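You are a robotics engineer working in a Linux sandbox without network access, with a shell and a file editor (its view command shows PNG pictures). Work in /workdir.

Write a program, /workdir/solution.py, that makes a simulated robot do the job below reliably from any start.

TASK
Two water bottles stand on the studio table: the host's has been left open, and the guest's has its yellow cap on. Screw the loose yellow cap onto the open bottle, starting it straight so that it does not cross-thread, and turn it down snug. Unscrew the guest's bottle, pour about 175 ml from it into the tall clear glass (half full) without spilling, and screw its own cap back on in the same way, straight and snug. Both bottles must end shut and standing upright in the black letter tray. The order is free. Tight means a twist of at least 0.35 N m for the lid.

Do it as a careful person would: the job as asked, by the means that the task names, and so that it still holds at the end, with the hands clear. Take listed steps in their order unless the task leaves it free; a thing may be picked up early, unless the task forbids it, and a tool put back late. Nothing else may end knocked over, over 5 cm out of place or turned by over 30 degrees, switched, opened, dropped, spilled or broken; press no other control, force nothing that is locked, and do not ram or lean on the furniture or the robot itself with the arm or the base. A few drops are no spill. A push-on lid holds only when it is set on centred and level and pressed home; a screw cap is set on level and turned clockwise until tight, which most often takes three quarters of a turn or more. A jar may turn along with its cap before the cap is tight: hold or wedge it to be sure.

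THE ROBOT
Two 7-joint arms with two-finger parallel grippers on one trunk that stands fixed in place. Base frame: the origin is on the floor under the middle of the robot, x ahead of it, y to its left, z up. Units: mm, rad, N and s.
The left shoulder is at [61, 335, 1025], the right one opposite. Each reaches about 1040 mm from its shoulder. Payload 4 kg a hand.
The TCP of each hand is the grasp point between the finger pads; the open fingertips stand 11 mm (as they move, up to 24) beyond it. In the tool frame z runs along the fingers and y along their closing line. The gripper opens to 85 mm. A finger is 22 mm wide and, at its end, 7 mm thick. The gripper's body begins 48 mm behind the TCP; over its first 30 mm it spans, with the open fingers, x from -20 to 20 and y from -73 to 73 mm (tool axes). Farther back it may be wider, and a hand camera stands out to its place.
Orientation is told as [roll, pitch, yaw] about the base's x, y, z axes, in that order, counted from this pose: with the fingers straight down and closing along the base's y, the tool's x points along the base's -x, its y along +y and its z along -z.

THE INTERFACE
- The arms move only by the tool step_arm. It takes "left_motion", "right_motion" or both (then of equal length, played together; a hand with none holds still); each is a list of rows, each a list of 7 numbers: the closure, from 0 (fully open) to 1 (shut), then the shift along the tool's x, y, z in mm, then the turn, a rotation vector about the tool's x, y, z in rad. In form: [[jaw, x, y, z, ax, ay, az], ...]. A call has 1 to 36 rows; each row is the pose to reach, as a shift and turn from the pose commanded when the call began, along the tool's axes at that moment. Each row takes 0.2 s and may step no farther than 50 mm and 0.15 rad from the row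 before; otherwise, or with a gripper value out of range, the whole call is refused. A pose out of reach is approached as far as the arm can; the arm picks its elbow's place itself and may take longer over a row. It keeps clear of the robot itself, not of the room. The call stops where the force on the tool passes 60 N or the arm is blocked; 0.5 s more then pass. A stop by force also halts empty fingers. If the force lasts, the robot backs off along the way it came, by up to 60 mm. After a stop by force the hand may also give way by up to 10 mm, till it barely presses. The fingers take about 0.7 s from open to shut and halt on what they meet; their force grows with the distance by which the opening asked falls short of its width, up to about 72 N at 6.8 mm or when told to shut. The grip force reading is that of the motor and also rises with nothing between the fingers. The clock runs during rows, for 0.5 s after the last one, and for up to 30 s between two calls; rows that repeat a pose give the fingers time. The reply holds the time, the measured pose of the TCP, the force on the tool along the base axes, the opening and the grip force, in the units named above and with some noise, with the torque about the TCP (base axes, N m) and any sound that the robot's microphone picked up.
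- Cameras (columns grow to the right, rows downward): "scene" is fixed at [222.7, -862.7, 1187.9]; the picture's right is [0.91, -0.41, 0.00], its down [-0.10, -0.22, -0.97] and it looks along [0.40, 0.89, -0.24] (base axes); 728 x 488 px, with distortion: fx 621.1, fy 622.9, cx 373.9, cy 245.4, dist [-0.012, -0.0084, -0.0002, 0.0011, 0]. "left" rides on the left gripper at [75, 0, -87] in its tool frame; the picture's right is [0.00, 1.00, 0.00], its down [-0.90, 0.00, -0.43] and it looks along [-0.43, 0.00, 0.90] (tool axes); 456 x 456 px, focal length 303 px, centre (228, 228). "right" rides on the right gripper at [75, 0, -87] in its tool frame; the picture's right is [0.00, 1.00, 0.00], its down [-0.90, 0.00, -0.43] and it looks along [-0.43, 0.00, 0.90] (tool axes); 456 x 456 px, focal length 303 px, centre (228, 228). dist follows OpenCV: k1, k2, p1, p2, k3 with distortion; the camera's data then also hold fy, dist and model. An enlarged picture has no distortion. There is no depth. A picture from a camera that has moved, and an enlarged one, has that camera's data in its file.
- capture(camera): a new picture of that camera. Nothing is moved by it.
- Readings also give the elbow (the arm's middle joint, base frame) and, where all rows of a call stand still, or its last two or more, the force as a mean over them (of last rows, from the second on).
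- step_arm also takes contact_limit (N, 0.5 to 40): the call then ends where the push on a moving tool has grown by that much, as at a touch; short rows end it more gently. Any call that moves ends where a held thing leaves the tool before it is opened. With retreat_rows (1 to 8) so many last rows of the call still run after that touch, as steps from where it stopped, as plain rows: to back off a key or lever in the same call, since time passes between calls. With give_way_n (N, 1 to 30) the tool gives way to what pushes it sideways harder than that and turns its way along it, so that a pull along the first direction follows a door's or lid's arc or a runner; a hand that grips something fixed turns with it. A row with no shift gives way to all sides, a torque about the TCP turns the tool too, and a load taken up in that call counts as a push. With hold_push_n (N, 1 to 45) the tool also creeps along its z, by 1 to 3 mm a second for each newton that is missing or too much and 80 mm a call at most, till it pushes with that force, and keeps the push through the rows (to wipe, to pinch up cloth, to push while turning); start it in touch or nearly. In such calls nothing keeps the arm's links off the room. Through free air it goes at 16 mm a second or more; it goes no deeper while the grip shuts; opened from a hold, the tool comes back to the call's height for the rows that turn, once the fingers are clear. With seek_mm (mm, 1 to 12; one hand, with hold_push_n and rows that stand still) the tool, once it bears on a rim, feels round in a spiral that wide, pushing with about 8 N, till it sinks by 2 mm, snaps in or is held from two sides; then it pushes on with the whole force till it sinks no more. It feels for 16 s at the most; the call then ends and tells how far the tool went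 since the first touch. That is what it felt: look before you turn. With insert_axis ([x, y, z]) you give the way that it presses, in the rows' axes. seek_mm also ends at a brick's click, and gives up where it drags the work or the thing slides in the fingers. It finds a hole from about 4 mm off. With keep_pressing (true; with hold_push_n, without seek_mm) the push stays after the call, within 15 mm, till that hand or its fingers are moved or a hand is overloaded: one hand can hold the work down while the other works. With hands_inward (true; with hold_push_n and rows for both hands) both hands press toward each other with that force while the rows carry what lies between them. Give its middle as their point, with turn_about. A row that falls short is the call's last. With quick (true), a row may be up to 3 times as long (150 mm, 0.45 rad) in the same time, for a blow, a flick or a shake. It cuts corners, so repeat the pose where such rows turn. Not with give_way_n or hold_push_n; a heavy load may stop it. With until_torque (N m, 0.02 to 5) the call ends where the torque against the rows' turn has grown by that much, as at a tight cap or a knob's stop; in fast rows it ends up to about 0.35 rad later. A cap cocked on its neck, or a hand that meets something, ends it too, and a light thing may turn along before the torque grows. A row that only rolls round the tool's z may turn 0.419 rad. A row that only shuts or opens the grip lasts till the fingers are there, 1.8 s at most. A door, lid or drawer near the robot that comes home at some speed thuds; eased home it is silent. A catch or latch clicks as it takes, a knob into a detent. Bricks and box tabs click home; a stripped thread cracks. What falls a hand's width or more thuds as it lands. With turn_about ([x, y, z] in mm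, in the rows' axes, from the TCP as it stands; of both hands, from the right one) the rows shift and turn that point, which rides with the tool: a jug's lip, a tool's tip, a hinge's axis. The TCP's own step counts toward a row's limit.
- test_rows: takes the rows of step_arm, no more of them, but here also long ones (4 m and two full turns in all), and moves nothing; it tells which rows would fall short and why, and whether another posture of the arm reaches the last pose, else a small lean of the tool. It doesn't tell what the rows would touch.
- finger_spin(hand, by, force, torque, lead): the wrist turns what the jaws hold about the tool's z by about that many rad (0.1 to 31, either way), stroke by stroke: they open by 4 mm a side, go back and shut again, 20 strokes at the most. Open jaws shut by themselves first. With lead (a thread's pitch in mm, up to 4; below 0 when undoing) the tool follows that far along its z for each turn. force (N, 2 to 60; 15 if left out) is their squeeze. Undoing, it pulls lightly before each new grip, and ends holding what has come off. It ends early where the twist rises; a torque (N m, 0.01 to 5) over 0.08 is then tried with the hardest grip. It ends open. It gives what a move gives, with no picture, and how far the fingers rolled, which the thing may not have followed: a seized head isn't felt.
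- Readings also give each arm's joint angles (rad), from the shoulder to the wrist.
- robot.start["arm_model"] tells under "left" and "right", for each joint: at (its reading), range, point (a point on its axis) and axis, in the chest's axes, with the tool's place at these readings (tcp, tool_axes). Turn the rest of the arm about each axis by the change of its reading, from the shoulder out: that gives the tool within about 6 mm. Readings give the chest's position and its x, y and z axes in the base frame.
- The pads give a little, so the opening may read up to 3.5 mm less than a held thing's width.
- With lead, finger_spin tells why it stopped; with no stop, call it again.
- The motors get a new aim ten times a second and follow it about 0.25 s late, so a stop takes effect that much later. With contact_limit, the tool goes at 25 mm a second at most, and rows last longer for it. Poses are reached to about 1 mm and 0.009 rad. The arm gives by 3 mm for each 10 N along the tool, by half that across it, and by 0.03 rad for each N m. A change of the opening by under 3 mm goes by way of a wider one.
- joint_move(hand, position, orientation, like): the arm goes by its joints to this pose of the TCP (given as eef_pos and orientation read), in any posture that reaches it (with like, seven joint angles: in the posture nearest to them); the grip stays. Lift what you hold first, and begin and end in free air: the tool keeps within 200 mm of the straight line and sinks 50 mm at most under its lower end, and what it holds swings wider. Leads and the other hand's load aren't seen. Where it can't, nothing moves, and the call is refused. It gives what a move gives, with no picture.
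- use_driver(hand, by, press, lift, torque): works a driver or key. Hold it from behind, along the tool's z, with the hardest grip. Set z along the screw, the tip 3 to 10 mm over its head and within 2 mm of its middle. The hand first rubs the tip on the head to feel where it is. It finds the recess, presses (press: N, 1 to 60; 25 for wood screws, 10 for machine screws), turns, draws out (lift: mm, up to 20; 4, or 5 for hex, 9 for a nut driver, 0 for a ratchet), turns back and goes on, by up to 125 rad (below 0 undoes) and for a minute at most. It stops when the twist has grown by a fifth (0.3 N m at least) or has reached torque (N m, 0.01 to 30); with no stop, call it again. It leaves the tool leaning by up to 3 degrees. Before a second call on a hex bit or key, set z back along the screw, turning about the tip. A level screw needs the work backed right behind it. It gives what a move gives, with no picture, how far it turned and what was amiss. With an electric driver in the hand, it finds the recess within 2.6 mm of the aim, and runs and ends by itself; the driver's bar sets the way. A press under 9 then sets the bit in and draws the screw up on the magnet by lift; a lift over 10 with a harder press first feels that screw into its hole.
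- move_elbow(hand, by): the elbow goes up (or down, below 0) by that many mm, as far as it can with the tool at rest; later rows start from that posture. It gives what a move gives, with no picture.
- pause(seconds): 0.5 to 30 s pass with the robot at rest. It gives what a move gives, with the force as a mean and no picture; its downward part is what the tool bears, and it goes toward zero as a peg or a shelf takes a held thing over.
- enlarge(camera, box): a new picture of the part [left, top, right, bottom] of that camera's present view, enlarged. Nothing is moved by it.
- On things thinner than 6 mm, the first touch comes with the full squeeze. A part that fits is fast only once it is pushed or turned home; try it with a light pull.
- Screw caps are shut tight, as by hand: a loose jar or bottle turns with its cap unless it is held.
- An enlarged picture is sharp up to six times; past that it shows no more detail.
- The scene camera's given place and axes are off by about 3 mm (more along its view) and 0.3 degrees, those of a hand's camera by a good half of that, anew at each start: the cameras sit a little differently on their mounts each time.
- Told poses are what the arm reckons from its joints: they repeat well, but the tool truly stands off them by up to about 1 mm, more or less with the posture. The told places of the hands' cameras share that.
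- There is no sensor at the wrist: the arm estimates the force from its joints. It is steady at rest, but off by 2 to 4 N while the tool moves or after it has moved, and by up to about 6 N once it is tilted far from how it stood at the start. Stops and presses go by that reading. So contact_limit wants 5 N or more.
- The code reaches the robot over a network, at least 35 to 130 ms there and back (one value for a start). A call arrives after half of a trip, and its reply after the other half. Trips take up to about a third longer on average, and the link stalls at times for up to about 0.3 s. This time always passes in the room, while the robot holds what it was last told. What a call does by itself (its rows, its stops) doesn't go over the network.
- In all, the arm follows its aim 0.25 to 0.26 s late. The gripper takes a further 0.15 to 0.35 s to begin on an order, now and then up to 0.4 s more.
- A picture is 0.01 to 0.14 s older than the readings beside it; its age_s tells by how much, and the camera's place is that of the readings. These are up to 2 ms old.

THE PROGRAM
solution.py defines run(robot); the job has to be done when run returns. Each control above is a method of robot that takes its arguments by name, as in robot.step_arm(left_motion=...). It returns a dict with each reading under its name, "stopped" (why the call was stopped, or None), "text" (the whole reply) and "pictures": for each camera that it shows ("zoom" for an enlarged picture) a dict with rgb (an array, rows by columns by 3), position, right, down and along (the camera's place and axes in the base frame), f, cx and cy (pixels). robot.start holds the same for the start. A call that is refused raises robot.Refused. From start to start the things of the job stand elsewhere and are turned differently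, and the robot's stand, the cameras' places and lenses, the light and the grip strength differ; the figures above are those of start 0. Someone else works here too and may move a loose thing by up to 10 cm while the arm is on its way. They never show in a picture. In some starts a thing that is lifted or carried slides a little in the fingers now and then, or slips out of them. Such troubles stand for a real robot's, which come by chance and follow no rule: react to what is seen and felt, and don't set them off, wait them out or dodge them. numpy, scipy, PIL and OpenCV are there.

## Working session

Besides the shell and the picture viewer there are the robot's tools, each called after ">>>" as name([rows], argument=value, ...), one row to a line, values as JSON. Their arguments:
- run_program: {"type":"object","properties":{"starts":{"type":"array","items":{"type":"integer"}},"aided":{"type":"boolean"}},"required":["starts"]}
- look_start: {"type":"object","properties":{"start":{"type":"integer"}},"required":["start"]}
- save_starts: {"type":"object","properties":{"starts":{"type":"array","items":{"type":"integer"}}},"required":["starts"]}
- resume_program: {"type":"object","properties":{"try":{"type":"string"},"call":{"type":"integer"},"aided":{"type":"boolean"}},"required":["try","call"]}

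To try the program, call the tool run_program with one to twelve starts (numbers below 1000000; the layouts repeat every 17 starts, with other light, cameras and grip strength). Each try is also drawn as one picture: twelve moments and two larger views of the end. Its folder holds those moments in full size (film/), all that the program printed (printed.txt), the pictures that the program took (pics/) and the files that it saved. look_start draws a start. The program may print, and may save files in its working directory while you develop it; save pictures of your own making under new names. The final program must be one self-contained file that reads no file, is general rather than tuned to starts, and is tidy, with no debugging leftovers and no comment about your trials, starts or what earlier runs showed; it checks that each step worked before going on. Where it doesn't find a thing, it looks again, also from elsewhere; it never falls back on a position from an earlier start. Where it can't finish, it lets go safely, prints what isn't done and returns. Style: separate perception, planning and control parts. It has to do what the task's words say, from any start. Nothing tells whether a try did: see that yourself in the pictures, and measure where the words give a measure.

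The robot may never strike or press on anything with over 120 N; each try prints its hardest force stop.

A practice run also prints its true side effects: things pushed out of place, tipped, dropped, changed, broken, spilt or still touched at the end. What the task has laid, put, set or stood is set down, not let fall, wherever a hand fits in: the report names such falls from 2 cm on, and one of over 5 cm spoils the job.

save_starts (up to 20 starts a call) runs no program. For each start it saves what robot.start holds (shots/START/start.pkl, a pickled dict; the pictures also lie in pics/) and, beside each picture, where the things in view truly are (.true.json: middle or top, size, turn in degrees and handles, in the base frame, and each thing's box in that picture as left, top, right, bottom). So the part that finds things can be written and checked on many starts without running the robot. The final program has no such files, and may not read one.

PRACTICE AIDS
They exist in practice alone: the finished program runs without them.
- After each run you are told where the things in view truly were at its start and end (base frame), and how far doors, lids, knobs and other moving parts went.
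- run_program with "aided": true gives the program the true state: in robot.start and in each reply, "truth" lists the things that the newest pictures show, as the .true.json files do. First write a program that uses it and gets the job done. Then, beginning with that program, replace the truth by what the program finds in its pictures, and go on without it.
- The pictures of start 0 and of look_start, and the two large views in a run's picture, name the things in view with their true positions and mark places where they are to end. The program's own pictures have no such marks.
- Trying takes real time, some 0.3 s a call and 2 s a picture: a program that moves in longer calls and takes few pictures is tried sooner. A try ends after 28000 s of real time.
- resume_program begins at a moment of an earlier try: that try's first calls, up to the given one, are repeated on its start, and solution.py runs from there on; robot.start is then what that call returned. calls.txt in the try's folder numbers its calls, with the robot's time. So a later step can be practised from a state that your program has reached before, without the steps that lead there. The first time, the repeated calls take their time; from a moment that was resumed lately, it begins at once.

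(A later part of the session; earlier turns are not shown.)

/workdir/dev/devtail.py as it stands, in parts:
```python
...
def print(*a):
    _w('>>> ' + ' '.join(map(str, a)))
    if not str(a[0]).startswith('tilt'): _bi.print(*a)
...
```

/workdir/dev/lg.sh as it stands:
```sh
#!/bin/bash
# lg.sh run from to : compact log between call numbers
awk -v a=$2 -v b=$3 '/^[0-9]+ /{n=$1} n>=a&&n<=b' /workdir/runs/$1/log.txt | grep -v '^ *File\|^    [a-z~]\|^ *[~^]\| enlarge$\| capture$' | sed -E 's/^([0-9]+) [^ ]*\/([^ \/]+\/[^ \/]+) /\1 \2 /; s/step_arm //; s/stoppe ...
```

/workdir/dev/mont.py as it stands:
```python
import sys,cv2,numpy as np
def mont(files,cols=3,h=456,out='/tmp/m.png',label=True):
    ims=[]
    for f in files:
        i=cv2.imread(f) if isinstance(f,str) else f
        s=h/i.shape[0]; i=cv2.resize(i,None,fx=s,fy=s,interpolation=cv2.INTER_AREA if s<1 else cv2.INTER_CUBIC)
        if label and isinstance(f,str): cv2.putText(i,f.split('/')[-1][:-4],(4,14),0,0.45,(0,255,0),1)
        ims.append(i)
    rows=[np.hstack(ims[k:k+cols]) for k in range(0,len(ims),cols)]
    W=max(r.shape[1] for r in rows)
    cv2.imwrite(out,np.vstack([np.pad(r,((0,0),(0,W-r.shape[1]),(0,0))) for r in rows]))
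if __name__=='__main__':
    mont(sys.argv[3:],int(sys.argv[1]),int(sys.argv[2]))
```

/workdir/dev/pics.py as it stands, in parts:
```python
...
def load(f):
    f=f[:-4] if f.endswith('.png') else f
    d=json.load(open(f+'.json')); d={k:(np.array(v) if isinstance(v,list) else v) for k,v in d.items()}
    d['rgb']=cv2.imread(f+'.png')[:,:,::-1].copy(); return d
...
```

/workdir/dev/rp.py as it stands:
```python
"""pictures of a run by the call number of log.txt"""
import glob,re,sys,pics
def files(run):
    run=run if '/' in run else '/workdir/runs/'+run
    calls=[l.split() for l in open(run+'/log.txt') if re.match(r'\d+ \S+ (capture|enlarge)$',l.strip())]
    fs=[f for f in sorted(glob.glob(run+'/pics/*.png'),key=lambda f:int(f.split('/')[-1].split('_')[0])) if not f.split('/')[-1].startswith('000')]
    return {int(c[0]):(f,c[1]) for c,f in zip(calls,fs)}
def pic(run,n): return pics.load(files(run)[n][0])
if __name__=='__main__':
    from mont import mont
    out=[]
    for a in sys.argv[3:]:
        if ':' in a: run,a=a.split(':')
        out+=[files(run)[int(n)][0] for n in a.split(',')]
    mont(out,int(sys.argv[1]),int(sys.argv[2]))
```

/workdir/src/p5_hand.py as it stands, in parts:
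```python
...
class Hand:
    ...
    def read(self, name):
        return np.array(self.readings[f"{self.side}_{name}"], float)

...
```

View /tmp/m.png

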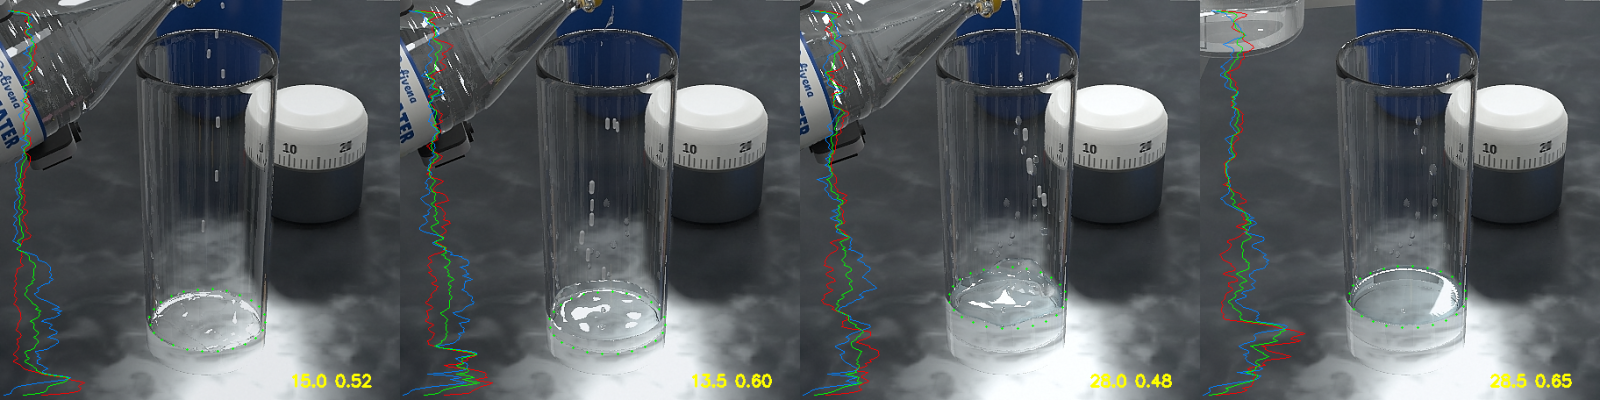

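```bash
cd /workdir/dev && python3 -c "
import rp
for n,(f,w) in rp.files('013_start3').items(): print(n,f.split('/')[-1],w[-45:],end=' | ')
" | cut -c1-5000; echo; ./lg.sh 013_start3 48 112
```

```text
1 001_left.png __init__/<genexpr>/__init__/__init__/wide | 2 002_right.png __init__/<genexpr>/__init__/__init__/wide | 4 005_left.png persist/survey/wide | 5 006_zoom.png persist/survey/spot/measure/close/enlarged | 6 007_zoom.png persist/survey/spot/measure/close/enlarged | 7 008_zoom.png persist/survey/spot/measure/close/enlarged | 9 011_right.png persist/survey/wide | 10 012_zoom.png persist/survey/spot/measure/close/enlarged | 12 014_left.png persist/survey/wide | 14 017_right.png persist/survey/wide | 16 020_zoom.png nexpr>/look_into/measure_glass/close/enlarged | 19 024_zoom.png tray/hold/home_in/spot/measure/close/enlarged | 21 027_zoom.png _in_tray/hold/close_on/measure/close/enlarged | 25 032_zoom.png /learn_load/sight_load/close_in_hand/enlarged | 26 033_right.png shut/hold_in_tray/put_in_tray/check_tray/wide | 28 035_zoom.png /check_load/sight_load/close_in_hand/enlarged | 30 038_right.png shut/hold_in_tray/put_in_tray/check_tray/wide | 32 040_zoom.png /check_load/sight_load/close_in_hand/enlarged | 37 046_zoom.png n_tray/regrip/close_on/measure/close/enlarged | 41 051_zoom.png /learn_load/sight_load/close_in_hand/enlarged | 43 053_zoom.png ersist/cap_host/shut/fetch_cap/close/enlarged | 44 054_zoom.png calibrate/measure_neck/measure/close/enlarged | 46 057_zoom.png calibrate/measure_neck/measure/close/enlarged | 50 062_zoom.png /pick_cap/home_in/spot/measure/close/enlarged | 52 064_zoom.png hut/fetch_cap/pick_cap/measure/close/enlarged | 56 069_zoom.png /learn_load/sight_load/close_in_hand/enlarged | 58 071_zoom.png /check_load/sight_load/close_in_hand/enlarged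 | 61 076_zoom.png /check_load/sight_load/close_in_hand/enlarged | 63 078_zoom.png /seat_cap/measure_neck/measure/close/enlarged | 65 080_zoom.png /check_load/sight_load/close_in_hand/enlarged | 88 108_zoom.png persist/cap_host/shut/measure/close/enlarged | 94 116_zoom.png _glass/look_into/measure_glass/close/enlarged | 97 119_zoom.png ld_by_cap/home_in/spot/measure/close/enlarged | 99 121_zoom.png ld_in_tray/hold_by_cap/measure/close/enlarged | 103 126_zoom.png /learn_load/sight_load/close_in_hand/enlarged | 104 127_right.png uest/hold_in_tray/put_in_tray/check_tray/wide | 106 129_zoom.png /check_load/sight_load/close_in_hand/enlarged | 109 133_right.png uest/hold_in_tray/put_in_tray/check_tray/wide | 111 135_zoom.png /check_load/sight_load/close_in_hand/enlarged | 117 142_zoom.png _glass/look_into/measure_glass/close/enlarged | 120 145_zoom.png tray/hold/home_in/spot/measure/close/enlarged | 122 148_zoom.png _in_tray/hold/close_on/measure/close/enlarged | 126 152_zoom.png /learn_load/sight_load/close_in_hand/enlarged | 129 156_zoom.png t/unscrew/measure_neck/measure/close/enlarged | 133 160_zoom.png /learn_load/sight_load/close_in_hand/enlarged | 138 166_zoom.png /check_load/sight_load/close_in_hand/enlarged | 139 167_zoom.png t/unscrew/measure_neck/measure/close/enlarged | 140 168_zoom.png /learn_load/sight_load/close_in_hand/enlarged | 144 172_zoom.png /check_load/sight_load/close_in_hand/enlarged | 147 176_zoom.png /check_load/sight_load/close_in_hand/enlarged | 148 177_zoom.png lass/watch_glass/measure_glass/close/enlarged | 151 180_zoom.png /check_load/sight_load/close_in_hand/enlarged | 152 181_zoom.png st/serve_guest/pour/fill_glass/close/enlarged | 156 186_zoom.png st/serve_guest/pour/fill_glass/close/enlarged | 160 190_zoom.png st/serve_guest/pour/fill_glass/close/enlarged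 | 164 194_zoom.png st/serve_guest/pour/fill_glass/close/enlarged | 168 199_zoom.png st/serve_guest/pour/fill_glass/close/enlarged | 172 203_zoom.png st/serve_guest/pour/fill_glass/close/enlarged | 176 207_zoom.png st/serve_guest/pour/fill_glass/close/enlarged | 180 211_zoom.png st/serve_guest/pour/fill_glass/close/enlarged | 184 216_zoom.png st/serve_guest/pour/fill_glass/close/enlarged | 188 220_zoom.png st/serve_guest/pour/fill_glass/close/enlarged | 194 226_zoom.png persist/serve_guest/pour/close/enlarged | 196 229_right.png persist/serve_guest/pour/check_tray/wide | 197 230_zoom.png /check_load/sight_load/close_in_hand/enlarged | 200 233_zoom.png /check_load/sight_load/close_in_hand/enlarged | 205 238_zoom.png t/pour/regrip/close_on/measure/close/enlarged | 209 243_zoom.png /learn_load/sight_load/close_in_hand/enlarged | 213 247_zoom.png /check_load/sight_load/close_in_hand/enlarged | 215 249_zoom.png /seat_cap/measure_neck/measure/close/enlarged | 217 251_zoom.png /check_load/sight_load/close_in_hand/enlarged | 233 269_zoom.png _glass/look_into/measure_glass/close/enlarged | 235 271_zoom.png tray/hold/home_in/spot/measure/close/enlarged | 237 273_zoom.png _in_tray/hold/close_on/measure/close/enlarged | 241 278_zoom.png /learn_load/sight_load/close_in_hand/enlarged | 245 282_zoom.png /check_load/sight_load/close_in_hand/enlarged | 247 284_zoom.png /seat_cap/measure_neck/measure/close/enlarged | 249 286_zoom.png /check_load/sight_load/close_in_hand/enlarged | 265 304_zoom.png _glass/look_into/measure_glass/close/enlarged | 267 306_zoom.png tray/hold/home_in

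48 release/set_jaw R p[619.8 -151.1 1099.8] F[0 -0 -1] Mz0.12 w49.2 g0 t83/165
   cheapest reach the cap: 0.028833624741543693
49 swing/try_swing joint_move R p[498.5 -322.2 1100.4] F[0 0 -1] Mz0.13 w49.2 g0 t88/173
   fit_yellow 3 [500.1 -319.9 750.1] d[2.0 2.5 0.1] tilt -0.0 sup 1.00
51 pick_cap/go R p[498.7 -320.0 815.2] F[-1 1 -1] Mz0.24 w49.2 g0 t90/179
   fit_yellow 3 [500.1 -318.2 750.6] d[-0.0 1.7 0.6] tilt -0.0 sup 0.99
53 creep/feel R p[499.7 -318.5 775.7] F[-1 -0 -1] Mz0.21 w49.2 g0 t93/184
54 take/set_jaw R p[500.0 -318.2 775.9] F[-1 -0 -1] Mz0.31 w31.6 g68 t94/187
   TRUE lid [500.0, -319.0, 757.0] tilt 0 yaw -90.0
55 take/pause pause L p[620.2 -151.0 869.4] F[-2 2 8] Mz0.06 w57.6 g45 R p[500.0 -318.2 775.9] F[-1 -0 -1] Mz0.35 w31.6 g68 t95/189
   fit_yellow 3 [-0.1 1.5 25.5] d[-0.2 1.5 -0.4] tilt 1.1 sup 0.64
57 pick_cap/go R p[500.9 -317.8 791.3] F[0 0 -2] Mz0.19 w31.6 g68 t96/193
   TRUE lid [500.0, -318.0, 772.0] tilt 0 yaw -90.0
   fit_yellow 3 [-0.1 1.5 25.5] d[0.1 1.5 0.0] tilt 0.5 sup 0.64
59 withdraw/go R p[500.7 -317.1 1099.9] F[-0 0 -1] Mz0.09 w31.6 g68 t101/204
   TRUE lid [500.0, -317.0, 1080.0] tilt 0 yaw -90.0
60 swing/try_swing joint_move R p[619.2 -149.2 1100.1] F[0 -0 -1] Mz0.06 w31.2 g67 t109/227
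   TRUE lid [620.0, -150.0, 1081.0] tilt 0 yaw 57.0
   fit_yellow 3 [0.5 1.5 24.6] d[0.6 1.5 -0.9] tilt 2.3 sup 0.62
>>> The host's cap has slid by 1.0 mm and 1.2 degrees.
62 seat_cap/go R p[618.7 -149.3 1051.5] F[-1 1 -1] Mz0.07 w31.2 g68 t111/231
   TRUE lid [620.0, -150.0, 1032.0] tilt 1 yaw 58.0
   fit_yellow 2 [619.6 -149.2 754.2] d[0.3 0.2 0.2] tilt 0.0 sup 1.00
64 seat_cap/go R p[619.7 -148.9 1003.7] F[0 1 -2] Mz0.36 w31.2 g67 t112/236
   TRUE lid [621.0, -150.0, 985.0] tilt 2 yaw 60.0
   TRUE lid [621.0, -149.0, 985.0] tilt 2 yaw 60.0
   fit_yellow 3 [-0.0 1.5 24.7] d[-0.3 1.5 0.1] tilt -0.2 sup 0.62
66 go_exactly/go R p[619.7 -149.3 995.8] F[-0 0 -1] Mz0.10 w31.2 g68 t113/240
   TRUE lid [621.0, -150.0, 976.0] tilt 1 yaw 60.0
67 seat_cap/feel R p[618.6 -149.6 986.3] F[-0 -0 0] Mz-0.09 w31.2 g67 t117/249 STOP r15 the force on the tool changed by as much as was asked; the commanded pose now lies on the row's line, 
   TRUE lid [620.0, -150.0, 967.0] tilt 0 yaw 60.0
68 shut/run_down R p[620.1 -150.5 983.2] F[-1 -2 7] Mz0.28 w31.2 g67 t128/279
   TRUE water bottle [621.0, -150.0, 861.0] tilt 0 yaw 32.0
   TRUE lid [621.0, -150.0, 964.0] tilt 0 yaw -173.0
69 shut/run_down R p[618.7 -150.5 983.0] F[-1 -1 0] Mz0.39 w31.2 g67 t133/293 STOP r19 the torque grew by the amount asked; the commanded pose is now the measured one
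   TRUE lid [620.0, -150.0, 964.0] tilt 1 yaw 149.0
70 tighten/pause pause L p[619.9 -150.3 869.5] F[-2 3 3] Mz-0.23 w57.6 g45 R p[618.6 -150.3 983.0] F[-1 -1 -0] Mz0.42 w31.2 g66 t134/296
   TRUE lid [619.0, -150.0, 964.0] tilt 1 yaw 149.0
71 shut/tighten R p[619.1 -149.9 983.2] F[-1 -1 -0] Mz0.51 w31.2 g67 t135/297
   TRUE water bottle [620.0, -150.0, 861.0] tilt 1 yaw 30.0
   TRUE lid [620.0, -149.0, 964.0] tilt 1 yaw 149.0
72 tighten/pause pause L p[620.1 -150.2 869.5] F[-1 2 4] Mz-0.17 w57.6 g45 R p[619.0 -149.9 983.2] F[-2 -1 -0] Mz0.48 w31.2 g67 t136/301
73 shut/tighten R p[618.9 -149.8 983.2] F[-2 -0 0] Mz0.65 w31.2 g66 t137/304
   TRUE lid [619.0, -149.0, 964.0] tilt 1 yaw 148.0
74 tighten/pause pause L p[620.2 -150.4 869.5] F[0 1 3] Mz-0.56 w57.6 g45 R p[619.0 -149.8 983.2] F[-2 -0 -1] Mz0.54 w31.2 g66 t138/307
75 shut/tighten R p[619.0 -150.3 983.2] F[-2 -0 -0] Mz0.70 w31.2 g66 t139/309
76 tighten/pause pause L p[619.9 -150.7 869.6] F[1 0 4] Mz-0.76 w57.6 g45 R p[618.3 -150.3 983.2] F[-1 0 -1] Mz0.68 w31.2 g66 t140/312
77 shut/tighten R p[618.1 -150.0 983.3] F[-1 0 -1] Mz0.86 w31.2 g67 t141/315
78 tighten/pause pause L p[619.9 -150.5 869.6] F[1 0 4] Mz-0.71 w57.6 g45 R p[618.0 -150.0 983.3] F[-2 0 -1] Mz0.80 w31.2 g66 t142/318
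79 shut/tighten R p[618.7 -150.1 983.3] F[-2 1 -1] Mz0.99 w31.2 g66 t142/321
   TRUE water bottle [621.0, -150.0, 861.0] tilt 1 yaw 29.0
80 tighten/pause pause L p[620.2 -150.5 869.6] F[2 -1 3] Mz-0.83 w57.6 g46 R p[618.6 -150.0 983.3] F[-2 2 -2] Mz0.85 w31.2 g66 t144/325
81 shut/tighten R p[618.3 -150.1 983.3] F[-3 2 -2] Mz0.95 w31.2 g66 t144/327
82 tighten/pause pause L p[620.3 -150.6 869.6] F[2 -1 4] Mz-0.79 w57.6 g45 R p[618.7 -150.0 983.3] F[-2 2 -2] Mz0.93 w31.2 g66 t145/330
83 shut/tighten R p[618.4 -150.1 983.3] F[-2 2 -2] Mz1.07 w31.2 g66 t146/333
   TRUE water bottle [620.0, -151.0, 861.0] tilt 1 yaw 29.0
84 tighten/pause pause L p[620.1 -150.8 869.6] F[2 -2 5] Mz-0.86 w57.6 g45 R p[618.4 -150.2 983.3] F[-2 2 -2] Mz1.01 w31.2 g66 t147/336
85 release/set_jaw R p[619.7 -150.0 983.2] F[0 0 -1] Mz0.05 w40.0 g0 t148/339
86 shut/go R p[619.1 -149.7 1052.9] F[-0 0 -1] Mz0.29 w40.0 g0 t150/341
   TRUE lid [620.0, -150.0, 964.0] tilt 0 yaw 149.0
87 release/set_jaw L p[620.4 -150.2 869.3] F[-1 0 3] Mz-0.03 w85.2 g0 t151/344
   TRUE water bottle [621.0, -150.0, 860.0] tilt 0 yaw 31.0
   fit_yellow 5 [621.1 -148.2 753.1] d[1.5 0.9 -0.9] tilt -0.0 sup 1.00
>>> The host's bottle is shut: 273 degrees, 0.59 N m.
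89 withdraw/go R p[619.1 -149.8 1100.1] F[-0 0 -1] Mz0.22 w40.0 g0 t152/347
90 swing/try_swing joint_move R p[319.9 -300.0 1289.9] F[0 0 -0] Mz0.11 w40.0 g0 t162/358
91 withdraw/go L p[564.2 -100.6 870.3] F[-0 -2 2] Mz0.21 w85.2 g0 t163/360
92 withdraw/go L p[564.1 -100.2 1099.1] F[-1 1 1] Mz-0.15 w85.2 g0 t166/362
93 swing/try_swing joint_move L p[379.6 236.0 1120.2] F[-0 2 3] Mz-0.36 w85.2 g0 t171/368
   glass_candidates 0.57[450 238] 0.16[448 296] 0.12[439 184]
95 release/set_jaw L p[379.7 235.8 1120.1] F[-1 2 3] Mz-0.26 w49.2 g0 t172/371
96 swing/try_swing joint_move L p[657.3 199.8 1080.2] F[0 2 3] Mz0.09 w49.2 g0 t177/376
   fit_yellow 5 [657.2 200.6 750.1] d[-0.2 0.5 0.1] tilt 0.0 sup 0.99
98 hold_by_cap/go L p[657.1 200.9 1012.0] F[1 1 2] Mz0.16 w49.2 g0 t178/379
   fit_yellow 5 [657.8 200.5 751.4] d[0.6 -0.2 1.4] tilt 0.0 sup 1.00
100 creep/feel L p[657.8 200.4 976.4] F[-1 2 3] Mz0.28 w49.2 g0 t181/382
101 take/set_jaw L p[657.8 200.5 976.8] F[0 1 0] Mz0.22 w31.2 g69 t183/386
102 take/pause pause L p[657.8 200.5 976.8] F[1 1 0] Mz0.19 w31.2 g68 R p[320.0 -300.0 1290.0] F[-1 -0 -1] Mz0.18 w40.0 g0 t184/387
   fit_yellow 5 [-2.3 0.2 225.4] d[-2.3 0.2 -1.4] tilt -0.7 sup 0.62
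   locate_tray [567.5 -50.0 750.0] 0.0
105 lift/carry L p[658.5 200.4 1011.1] F[4 1 -2] Mz0.11 w31.2 g68 t187/394
   TRUE water bottle [658.0, 201.0, 891.0] tilt 0 yaw 175.0
   TRUE lid [658.0, 201.0, 994.0] tilt 0 yaw 175.0
   TRUE water bottle [658.0, 201.0, 890.0] tilt 0 yaw 175.0
   fit_yellow 5 [-2.1 0.2 225.4] d[-2.1 0.2 -1.4] tilt -0.6 sup 0.63
   cheapest work on the bottle in the tray: (array([570.,   0., 754.]), np.float64(-1.5707963267948966))
   cheapest carry the bottle: [array([658.05, 200.4 , 837.  ]), array([570.,   0., 837.])]
107 put_in_tray/carry L p[657.9 200.3 1064.4] F[1 1 -4] Mz0.04 w31.2 g68 t188/397
   TRUE water bottle [657.0, 201.0, 944.0] tilt 0 yaw 175.0
   TRUE lid [657.0, 201.0, 1048.0] tilt 0 yaw 175.0
108 put_in_tray/carry L p[569.9 0.2 1063.4] F[2 4 -4] Mz-0.02 w31.2 g68 t192/403
   TRUE water bottle [569.0, 1.0, 943.0] tilt 0 yaw 175.0
   TRUE lid [569.0, 1.0, 1047.0] tilt 0 yaw 175.0
   locate_tray [570.0 -47.5 750.0] 0.0
110 set_down/carry L p[570.0 -0.1 1006.5] F[0 2 -3] Mz0.14 w31.2 g68 t195/410
   TRUE water bottle [570.0, 0.0, 886.0] tilt 1 yaw 175.0
   TRUE lid [570.0, 0.0, 990.0] tilt 1 yaw 175.0
   fit_yellow 5 [-2.8 0.2 225.4] d[-2.8 0.2 -1.4] tilt -0.8 sup 0.62
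112 set_down/carry L p[570.6 0.1 987.5] F[0 2 -2] Mz0.10 w31.2 g68 t196/414
   TRUE water bottle [570.0, 1.0, 867.0] tilt 0 yaw 175.0
   TRUE lid [570.0, 1.0, 971.0] tilt 0 yaw 175.0
```

```bash
cd /workdir/dev && python3 rp.py 4 456 013_start3:44,46,52,56,65,133,138,139
```

```text
(no output)
```

View /tmp/m.png

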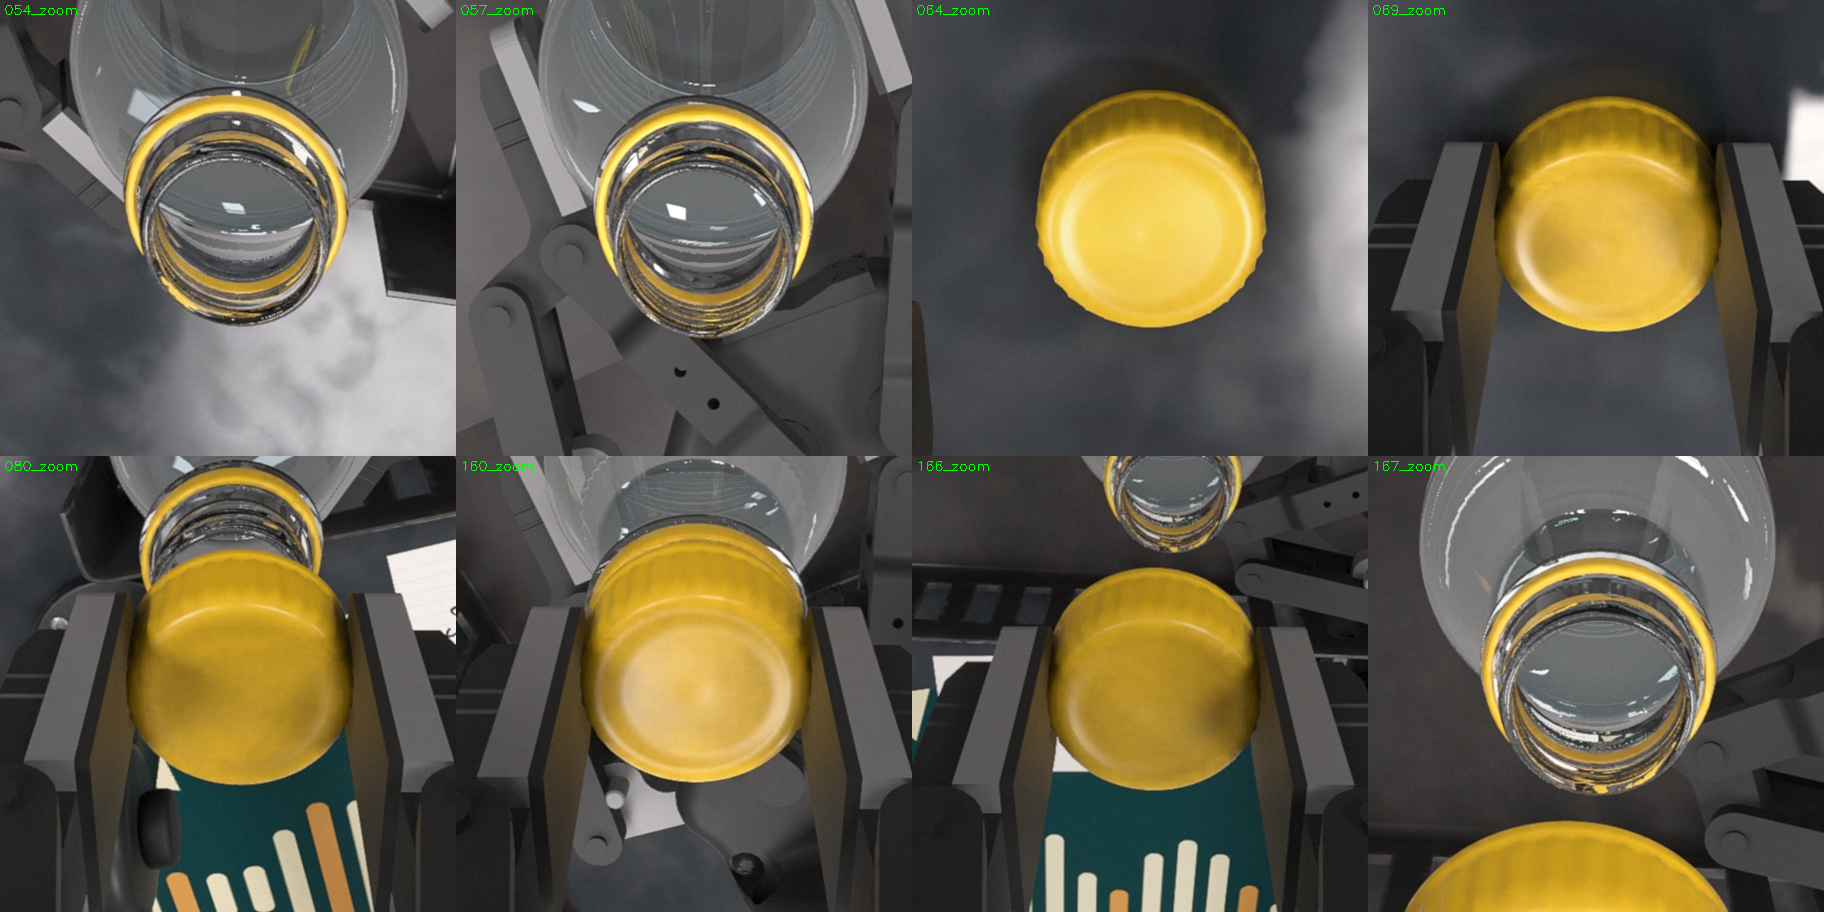

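```bash
cd /workdir/dev && python3 rp.py 5 330 013_start3:25,28,103,126,140,144,151,197,200,205 && cp /tmp/m.png /tmp/m1.png; python3 -c "
import rp
for r in ('013_start4','013_start5'):
  print(r,[n for n,(f,w) in rp.files(r).items() if 'fill_glass' in w or w.endswith('pour/close/enlarged')])
"; grep -h '>>> tilt\|glass holds' ../runs/013_start[345]/log.txt | tr '\n' ' '
```

```text
013_start4 [251, 255, 259, 263, 267, 271, 275, 279, 283, 287, 293]
013_start5 [182, 186, 192]
>>> tilt 64.0 level 14.0 >>> tilt 67.0 level 40.5 >>> tilt 70.0 level 55.5 >>> tilt 71.8 level 52.5 >>> tilt 73.9 level 58.5 >>> tilt 75.5 level 57.5 >>> tilt 77.2 level 58.5 >>> tilt 78.8 level 61.5 >>> tilt 80.2 level 81.5 >>> The glass holds about 169 ml. >>> tilt 64.0 level 13.0 >>> tilt 67.0 level 33.5 >>> tilt 70.0 level 32.5 >>> tilt 73.0 level 36.0 >>> tilt 76.0 level 44.5 >>> tilt 78.7 level 42.0 >>> tilt 81.7 level 58.0 >>> tilt 83.3 level 72.0 >>> tilt 83.8 level 79.0 >>> The glass holds about 173 ml. >>> tilt 64.0 level 118.0 >>> The glass holds about 283 ml. 
```

View /tmp/m1.png

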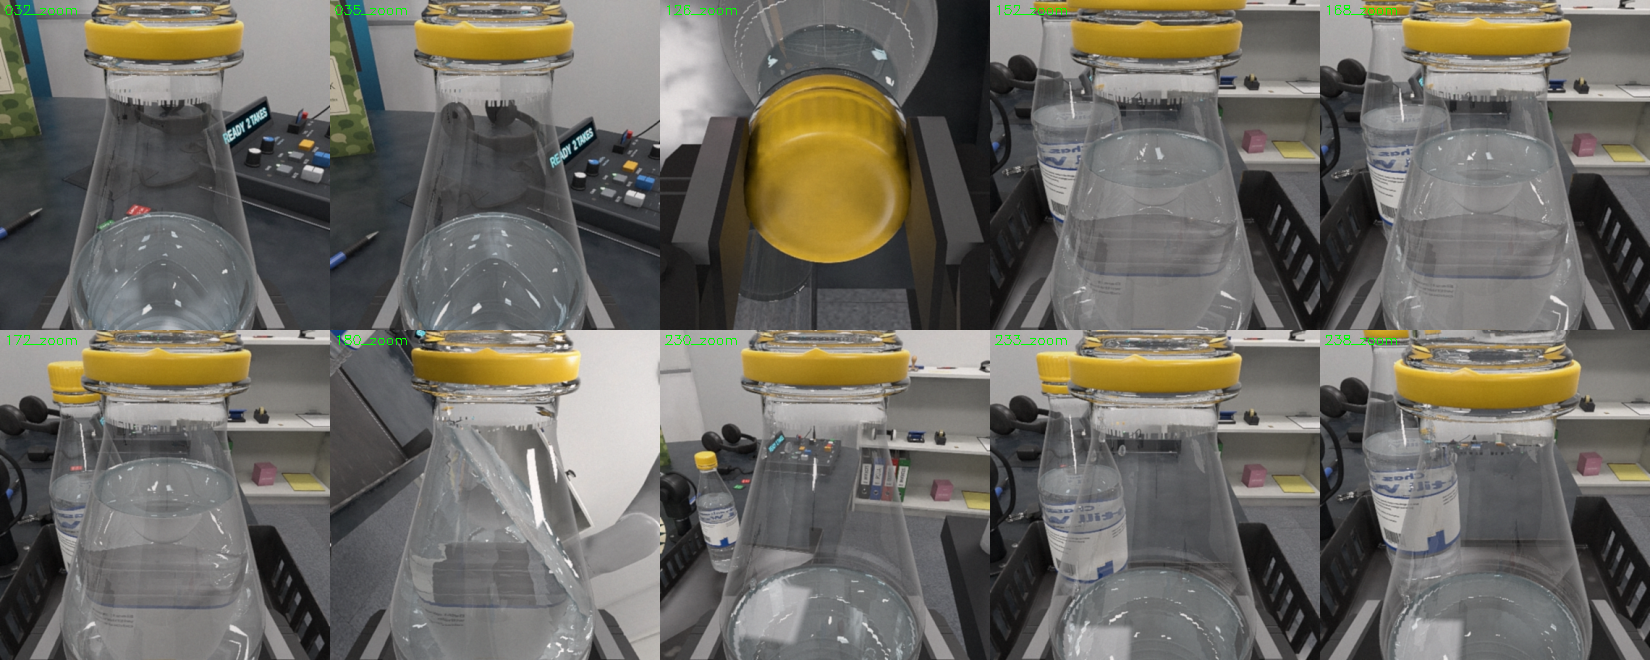

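```bash
cd /workdir/dev && python3 rp.py 6 330 013_start3:152,160,164,176,188,194 013_start4:251,259,271,279,287,293 013_start5:182,186,192
```

```text
(no output)
```

View /tmp/m.png

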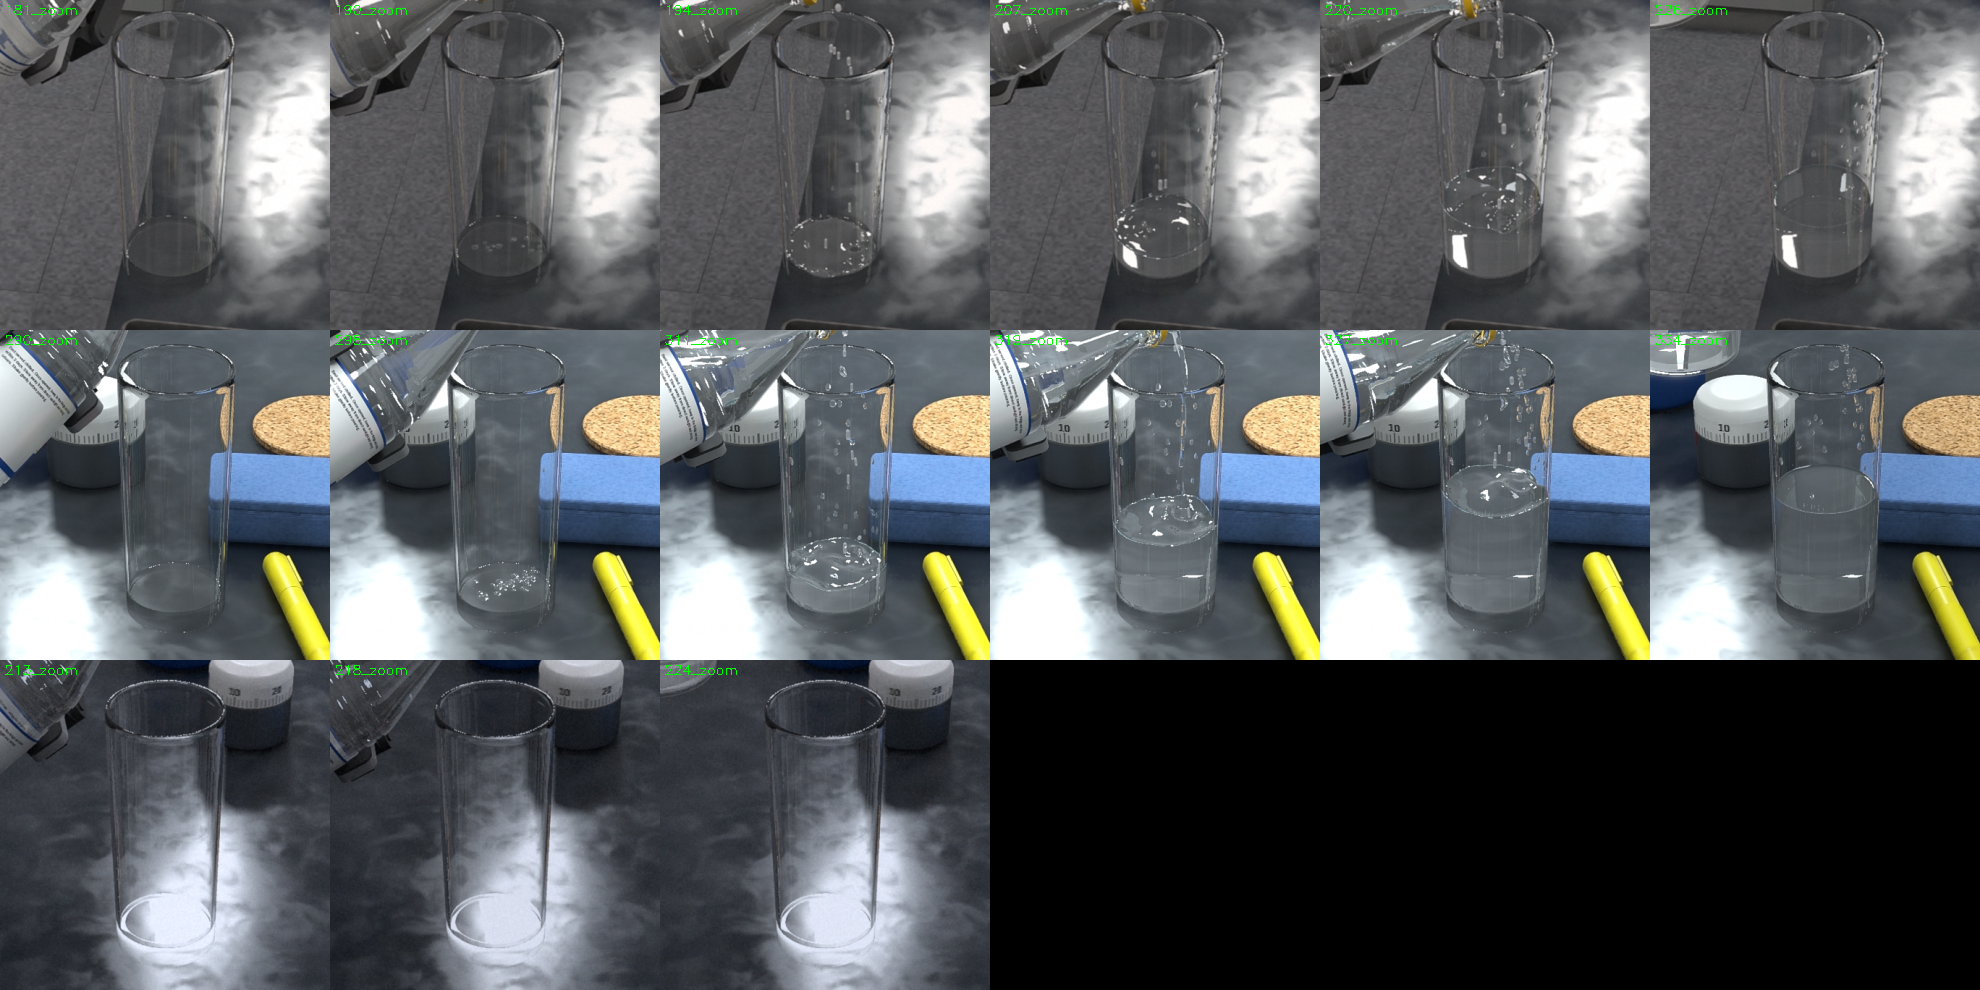

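```bash
cd /workdir/dev && python3 -c "
import rp,glob
from mont import mont
out=[]
for r in sorted(glob.glob('/workdir/runs/01[123]*')):
    try: F=rp.files(r)
    except Exception as e: print(r,e); continue
    L=open(r+'/log.txt').read().split('\n')
    un=[int(l.split()[0]) for l in L if 'unscrew' in l and l[0].isdigit()]
    if not un: continue
    c=[n for n,(f,w) in F.items() if n<un[0] and 'sight_load' in w][-1]
    print(r,c); out.append(F[c][0])
mont(out,6,330)
"; ls /workdir/shots 2>/dev/null | tr '\n' ' '; python3 -c "
import json,glob
f=sorted(glob.glob('/workdir/shots/*/pics/*scene*.true.json')+glob.glob('/workdir/shots/*/*scene*.true.json'))[0]
d=json.load(open(f)); 
for t in (d if isinstance(d,list) else d.get('things',d)):
    if isinstance(t,dict) and t['name'] in('water bottle','tall glass','lid'): print(t)
"
```

```text
/workdir/runs/012_start1 119
/workdir/runs/013_start2 115
/workdir/runs/013_start3 126
/workdir/runs/013_start4 222
/workdir/runs/013_start5 154
/workdir/runs/013_start6 119
0 1 10 11 12 13 14 15 16 2 3 4 5 6 7 8 9 {'name': 'water bottle', 'centre': [648.0, -359.0, 856.0], 'size': [64.0, 64.0, 213.0], 'yaw': 138.0, 'tilt': 0, 'foot_top_z': [750.0, 963.0], 'box': [506, 300, 570, 492]}
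{'name': 'water bottle', 'centre': [537.0, 204.0, 856.0], 'size': [64.0, 64.0, 213.0], 'yaw': -65.0, 'tilt': 0, 'foot_top_z': [750.0, 963.0], 'box': [280, 222, 316, 312]}
{'name': 'tall glass', 'centre': [626.0, 311.0, 825.0], 'size': [64.0, 62.0, 150.0], 'yaw': 60.0, 'tilt': 0, 'foot_top_z': [750.0, 900.0], 'box': [308, 230, 339, 306]}
{'name': 'lid', 'centre': [537.0, 204.0, 960.0], 'size': [32.0, 32.0, 13.0], 'yaw': -65.0, 'tilt': 0, 'foot_top_z': [953.0, 966.0], 'box': [287, 213, 305, 223]}
```

View /tmp/m.png

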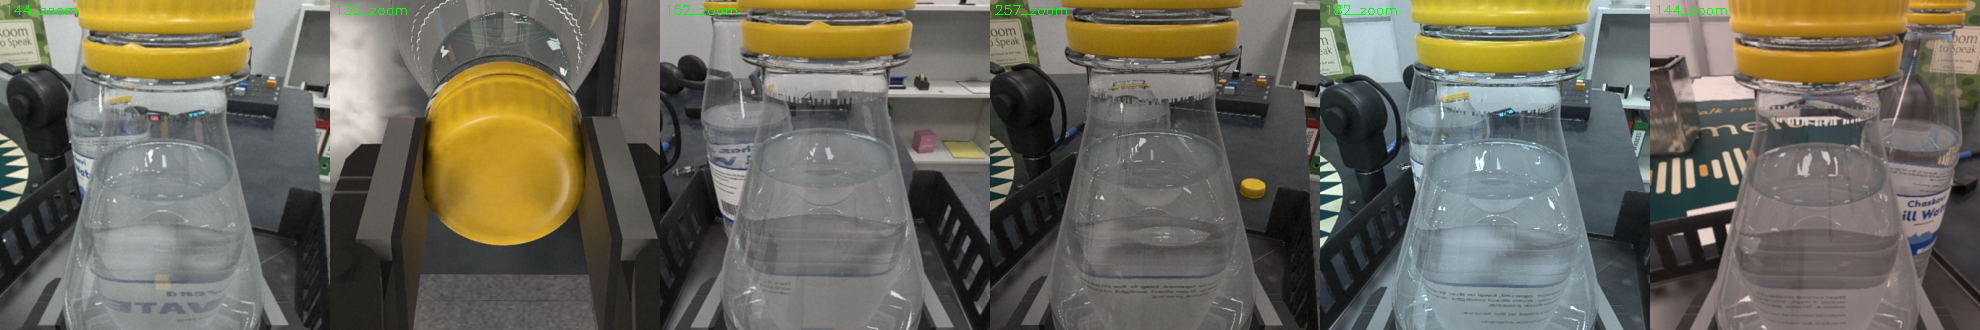

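```bash
cd /workdir/dev && cat t_lev2.py; grep -c '>>> tilt' ../runs/*/log.txt | grep -v ':0'; ls ../runs/007_start0/pics | tr '\n' ' '; cat ../runs/007_start0/printed.txt | tail -40 | cut -c1-150
```

```text
import rp,build,glob,pics,sys; exec(build.source('p4'))
from mont import mont
np.set_printoptions(precision=2,suppress=True,linewidth=190)
H=np.arange(GLASS_FLOOR-3,GLASS_HEIGHT-30,0.5)
def prof(e,v,g):
    away=np.arctan2(*(g-v.eye)[1::-1]); out=[]
    for side in (0,np.pi):
        arc=np.array([heading(away+side+a) for a in np.linspace(-1.1,1.1,67)])
        px=v.project(g+(GLASS_BORE-.3)*arc+H[:,None,None]*UP)
        new,old=(np.log(x.sample(x.rgb,px)+20) for x in (v,e))
        sl=lambda a: np.linalg.norm(gaussian_filter1d(gaussian_filter1d(a,2.0,axis=0,order=1),1.0,axis=1),axis=2)
        ed=np.minimum(sl(new),sl(new-old))
        fl=max(3*np.median(ed),.01)
        out.append((ed/(ed+fl)).mean(1))
    return out
def show(e,v,g):
    far,near=prof(e,v,g); im=v.rgb[:,:,::-1].astype(np.uint8).copy()
    for p,c in ((far,(0,0,255)),(near,(255,128,0)),((far+near)/2,(0,255,0))):
        cv2.polylines(im,[np.column_stack([p*150,450-(H-10)*4]).astype(np.int32)],False,c,1)
    s=(far+near)/2; h=H[s.argmax()]
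    for p in v.project(g+GLASS_BORE*circle(24)+h*UP): cv2.circle(im,tuple(p.round().astype(int)),1,(0,255,0),-1)
    cv2.putText(im,f'{h} {s.max():.2f}',(330,440),0,.6,(0,255,255),2)
    return im
if __name__=='__main__':
    R='012_start1'; e=View(rp.pic(R,144)); g=locate_glass(e,np.array([586.,430,750]),15)
    out=[show(e,View(rp.pic(R,n)),g) for n in (153,156,159,163)]
    fs=sorted(glob.glob('/workdir/runs/007_start0/pics/*zoom.png')); print([f[-12:] for f in fs])
    mont(out,4,400)
../runs/012_start1/log.txt:5
../runs/013_start3/log.txt:9
../runs/013_start4/log.txt:9
../runs/013_start5/log.txt:1
148_left.json 148_left.png 153_left.json 153_left.png 157_right.json 157_right.png 158_zoom.json 158_zoom.png 162_right.json 162_right.png 163_zoom.json 163_zoom.png 167_right.json 167_right.png 168_zoom.json 168_zoom.png 171_right.json 171_right.png 172_zoom.json 172_zoom.png 173_left.json 173_left.png 174_zoom.json 174_zoom.png 178_right.json 178_right.png 179_zoom.json 179_zoom.png 182_right.json 182_right.png 183_zoom.json 183_zoom.png 187_right.json 187_right.png 188_zoom.json 188_zoom.png 189_left.json 189_left.png 190_zoom.json 190_zoom.png 193_right.json 193_right.png 194_zoom.json 194_zoom.png 197_right.json 197_right.png 198_zoom.json 198_zoom.png 202_right.json 202_right.png 203_zoom.json 203_zoom.png 206_right.json 206_right.png 207_zoom.json 207_zoom.png 208_left.json 208_left.png 209_zoom.json 209_zoom.png 211_zoom.json 211_zoom.png 214_left.json 214_left.png 215_right.json 215_right.png 216_zoom.json 216_zoom.png 217_zoom.json 217_zoom.png      T {'name': 'tall glass', 'centre': [626.0, 311.0, 825.0], 'yaw': 60.0, 'tilt': 0, 'foot_top_z': [750.0, 900.0]}
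     T {'name': 'lid', 'centre': [601.0, 41.0, 1055.0], 'yaw': 156.0, 'tilt': 66, 'foot_top_z': [1032.0, 1078.0]}
     T {'name': 'lid', 'centre': [588.0, -149.0, 964.0], 'yaw': 4.0, 'tilt': 0, 'foot_top_z': [957.0, 970.0]}
[left step_arm 82] t=226.4 stop=None
   l p=[545.3, 243.3, 918.5] o=[1.539, 0.138, -2.653] F=[-0.4, -1.6, -5.8] M=[0.18, -0.27, 0.23] w=61.2 g=56.9 q=[-0.883, 1.14, -0.534, 2.014, 1.765, 
[left pause ] t=229.5 stop=None
   l p=[545.2, 243.3, 918.6] o=[1.539, 0.138, -2.653] F=[-1.08, -1.86, -5.62] M=[0.2, -0.28, 0.21] w=61.2 g=56.6 q=[-0.883, 1.14, -0.534, 2.014, 1.765
     T {'name': 'water bottle', 'centre': [588.0, -149.0, 860.0], 'yaw': 143.0, 'tilt': 0, 'foot_top_z': [754.0, 967.0]}
     T {'name': 'water bottle', 'centre': [531.0, 234.0, 917.0], 'yaw': -49.0, 'tilt': 82, 'foot_top_z': [863.0, 970.0]}
     T {'name': 'tall glass', 'centre': [626.0, 311.0, 825.0], 'yaw': 60.0, 'tilt': 0, 'foot_top_z': [750.0, 900.0]}
     T {'name': 'lid', 'centre': [601.0, 41.0, 1055.0], 'yaw': 156.0, 'tilt': 66, 'foot_top_z': [1032.0, 1078.0]}
     T {'name': 'lid', 'centre': [588.0, -149.0, 964.0], 'yaw': 4.0, 'tilt': 0, 'foot_top_z': [957.0, 970.0]}
[left step_arm 84] t=230.8 stop=None
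   l p=[544.7, 242.6, 921.6] o=[1.552, 0.103, -2.651] F=[-1.0, -2.6, -4.4] M=[0.3, -0.12, 0.24] w=61.2 g=56.3 q=[-0.883, 1.141, -0.536, 2.016, 1.763, 
[left pause ] t=233.9 stop=None
   l p=[544.8, 242.6, 921.7] o=[1.552, 0.105, -2.651] F=[-0.91, -2.12, -4.91] M=[0.19, -0.16, 0.33] w=61.2 g=56.5 q=[-0.883, 1.141, -0.536, 2.016, 1.7
     T {'name': 'water bottle', 'centre': [588.0, -149.0, 860.0], 'yaw': 143.0, 'tilt': 0, 'foot_top_z': [754.0, 967.0]}
     T {'name': 'water bottle', 'centre': [531.0, 233.0, 920.0], 'yaw': -48.0, 'tilt': 84, 'foot_top_z': [870.0, 971.0]}
     T {'name': 'tall glass', 'centre': [626.0, 311.0, 825.0], 'yaw': 60.0, 'tilt': 0, 'foot_top_z': [750.0, 900.0]}
     T {'name': 'lid', 'centre': [601.0, 41.0, 1055.0], 'yaw': 156.0, 'tilt': 66, 'foot_top_z': [1032.0, 1078.0]}
     T {'name': 'lid', 'centre': [588.0, -149.0, 964.0], 'yaw': 4.0, 'tilt': 0, 'foot_top_z': [957.0, 970.0]}
     T {'name': 'water bottle', 'centre': [588.0, -149.0, 860.0], 'yaw': 143.0, 'tilt': 0, 'foot_top_z': [754.0, 967.0]}
     T {'name': 'water bottle', 'centre': [531.0, 233.0, 920.0], 'yaw': -48.0, 'tilt': 84, 'foot_top_z': [870.0, 971.0]}
     T {'name': 'tall glass', 'centre': [626.0, 311.0, 825.0], 'yaw': 60.0, 'tilt': 0, 'foot_top_z': [750.0, 900.0]}
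     T {'name': 'lid', 'centre': [601.0, 41.0, 1055.0], 'yaw': 156.0, 'tilt': 66, 'foot_top_z': [1032.0, 1078.0]}
     T {'name': 'lid', 'centre': [588.0, -149.0, 964.0], 'yaw': 4.0, 'tilt': 0, 'foot_top_z': [957.0, 970.0]}
[left pause ] t=240.1 stop=None
   l p=[544.8, 242.6, 921.7] o=[1.552, 0.103, -2.651] F=[-0.92, -1.38, -4.6] M=[0.23, -0.18, 0.37] w=61.2 g=55.9 q=[-0.883, 1.141, -0.536, 2.016, 1.76
[left step_arm ] t=244.0 stop=None
   l p=[553.2, 250.5, 908.9] o=[1.145, 1.087, -2.918] F=[-0.3, -1.6, -2.7] M=[0.58, 0.08, 0.19] w=61.2 g=55.8 q=[-0.92, 1.047, -0.607, 2.117, 1.602, -
     T {'name': 'water bottle', 'centre': [588.0, -149.0, 860.0], 'yaw': 143.0, 'tilt': 0, 'foot_top_z': [754.0, 967.0]}
     T {'name': 'water bottle', 'centre': [547.0, 247.0, 894.0], 'yaw': -62.0, 'tilt': 25, 'foot_top_z': [780.0, 1008.0]}
     T {'name': 'tall glass', 'centre': [626.0, 311.0, 825.0], 'yaw': 60.0, 'tilt': 0, 'foot_top_z': [750.0, 900.0]}
     T {'name': 'lid', 'centre': [601.0, 41.0, 1055.0], 'yaw': 156.0, 'tilt': 66, 'foot_top_z': [1032.0, 1078.0]}
     T {'name': 'lid', 'centre': [588.0, -149.0, 964.0], 'yaw': 4.0, 'tilt': 0, 'foot_top_z': [957.0, 970.0]}
     T {'name': 'water bottle', 'centre': [588.0, -149.0, 860.0], 'yaw': 143.0, 'tilt': 0, 'foot_top_z': [754.0, 967.0]}
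     T {'name': 'water bottle', 'centre': [547.0, 247.0, 894.0], 'yaw': -62.0, 'tilt': 25, 'foot_top_z': [780.0, 1008.0]}
     T {'name': 'tall glass', 'centre': [626.0, 311.0, 825.0], 'yaw': 60.0, 'tilt': 0, 'foot_top_z': [750.0, 900.0]}
     T {'name': 'lid', 'centre': [601.0, 41.0, 1055.0], 'yaw': 156.0, 'tilt': 66, 'foot_top_z': [1032.0, 1078.0]}
     T {'name': 'lid', 'centre': [588.0, -149.0, 964.0], 'yaw': 4.0, 'tilt': 0, 'foot_top_z': [957.0, 970.0]}
```

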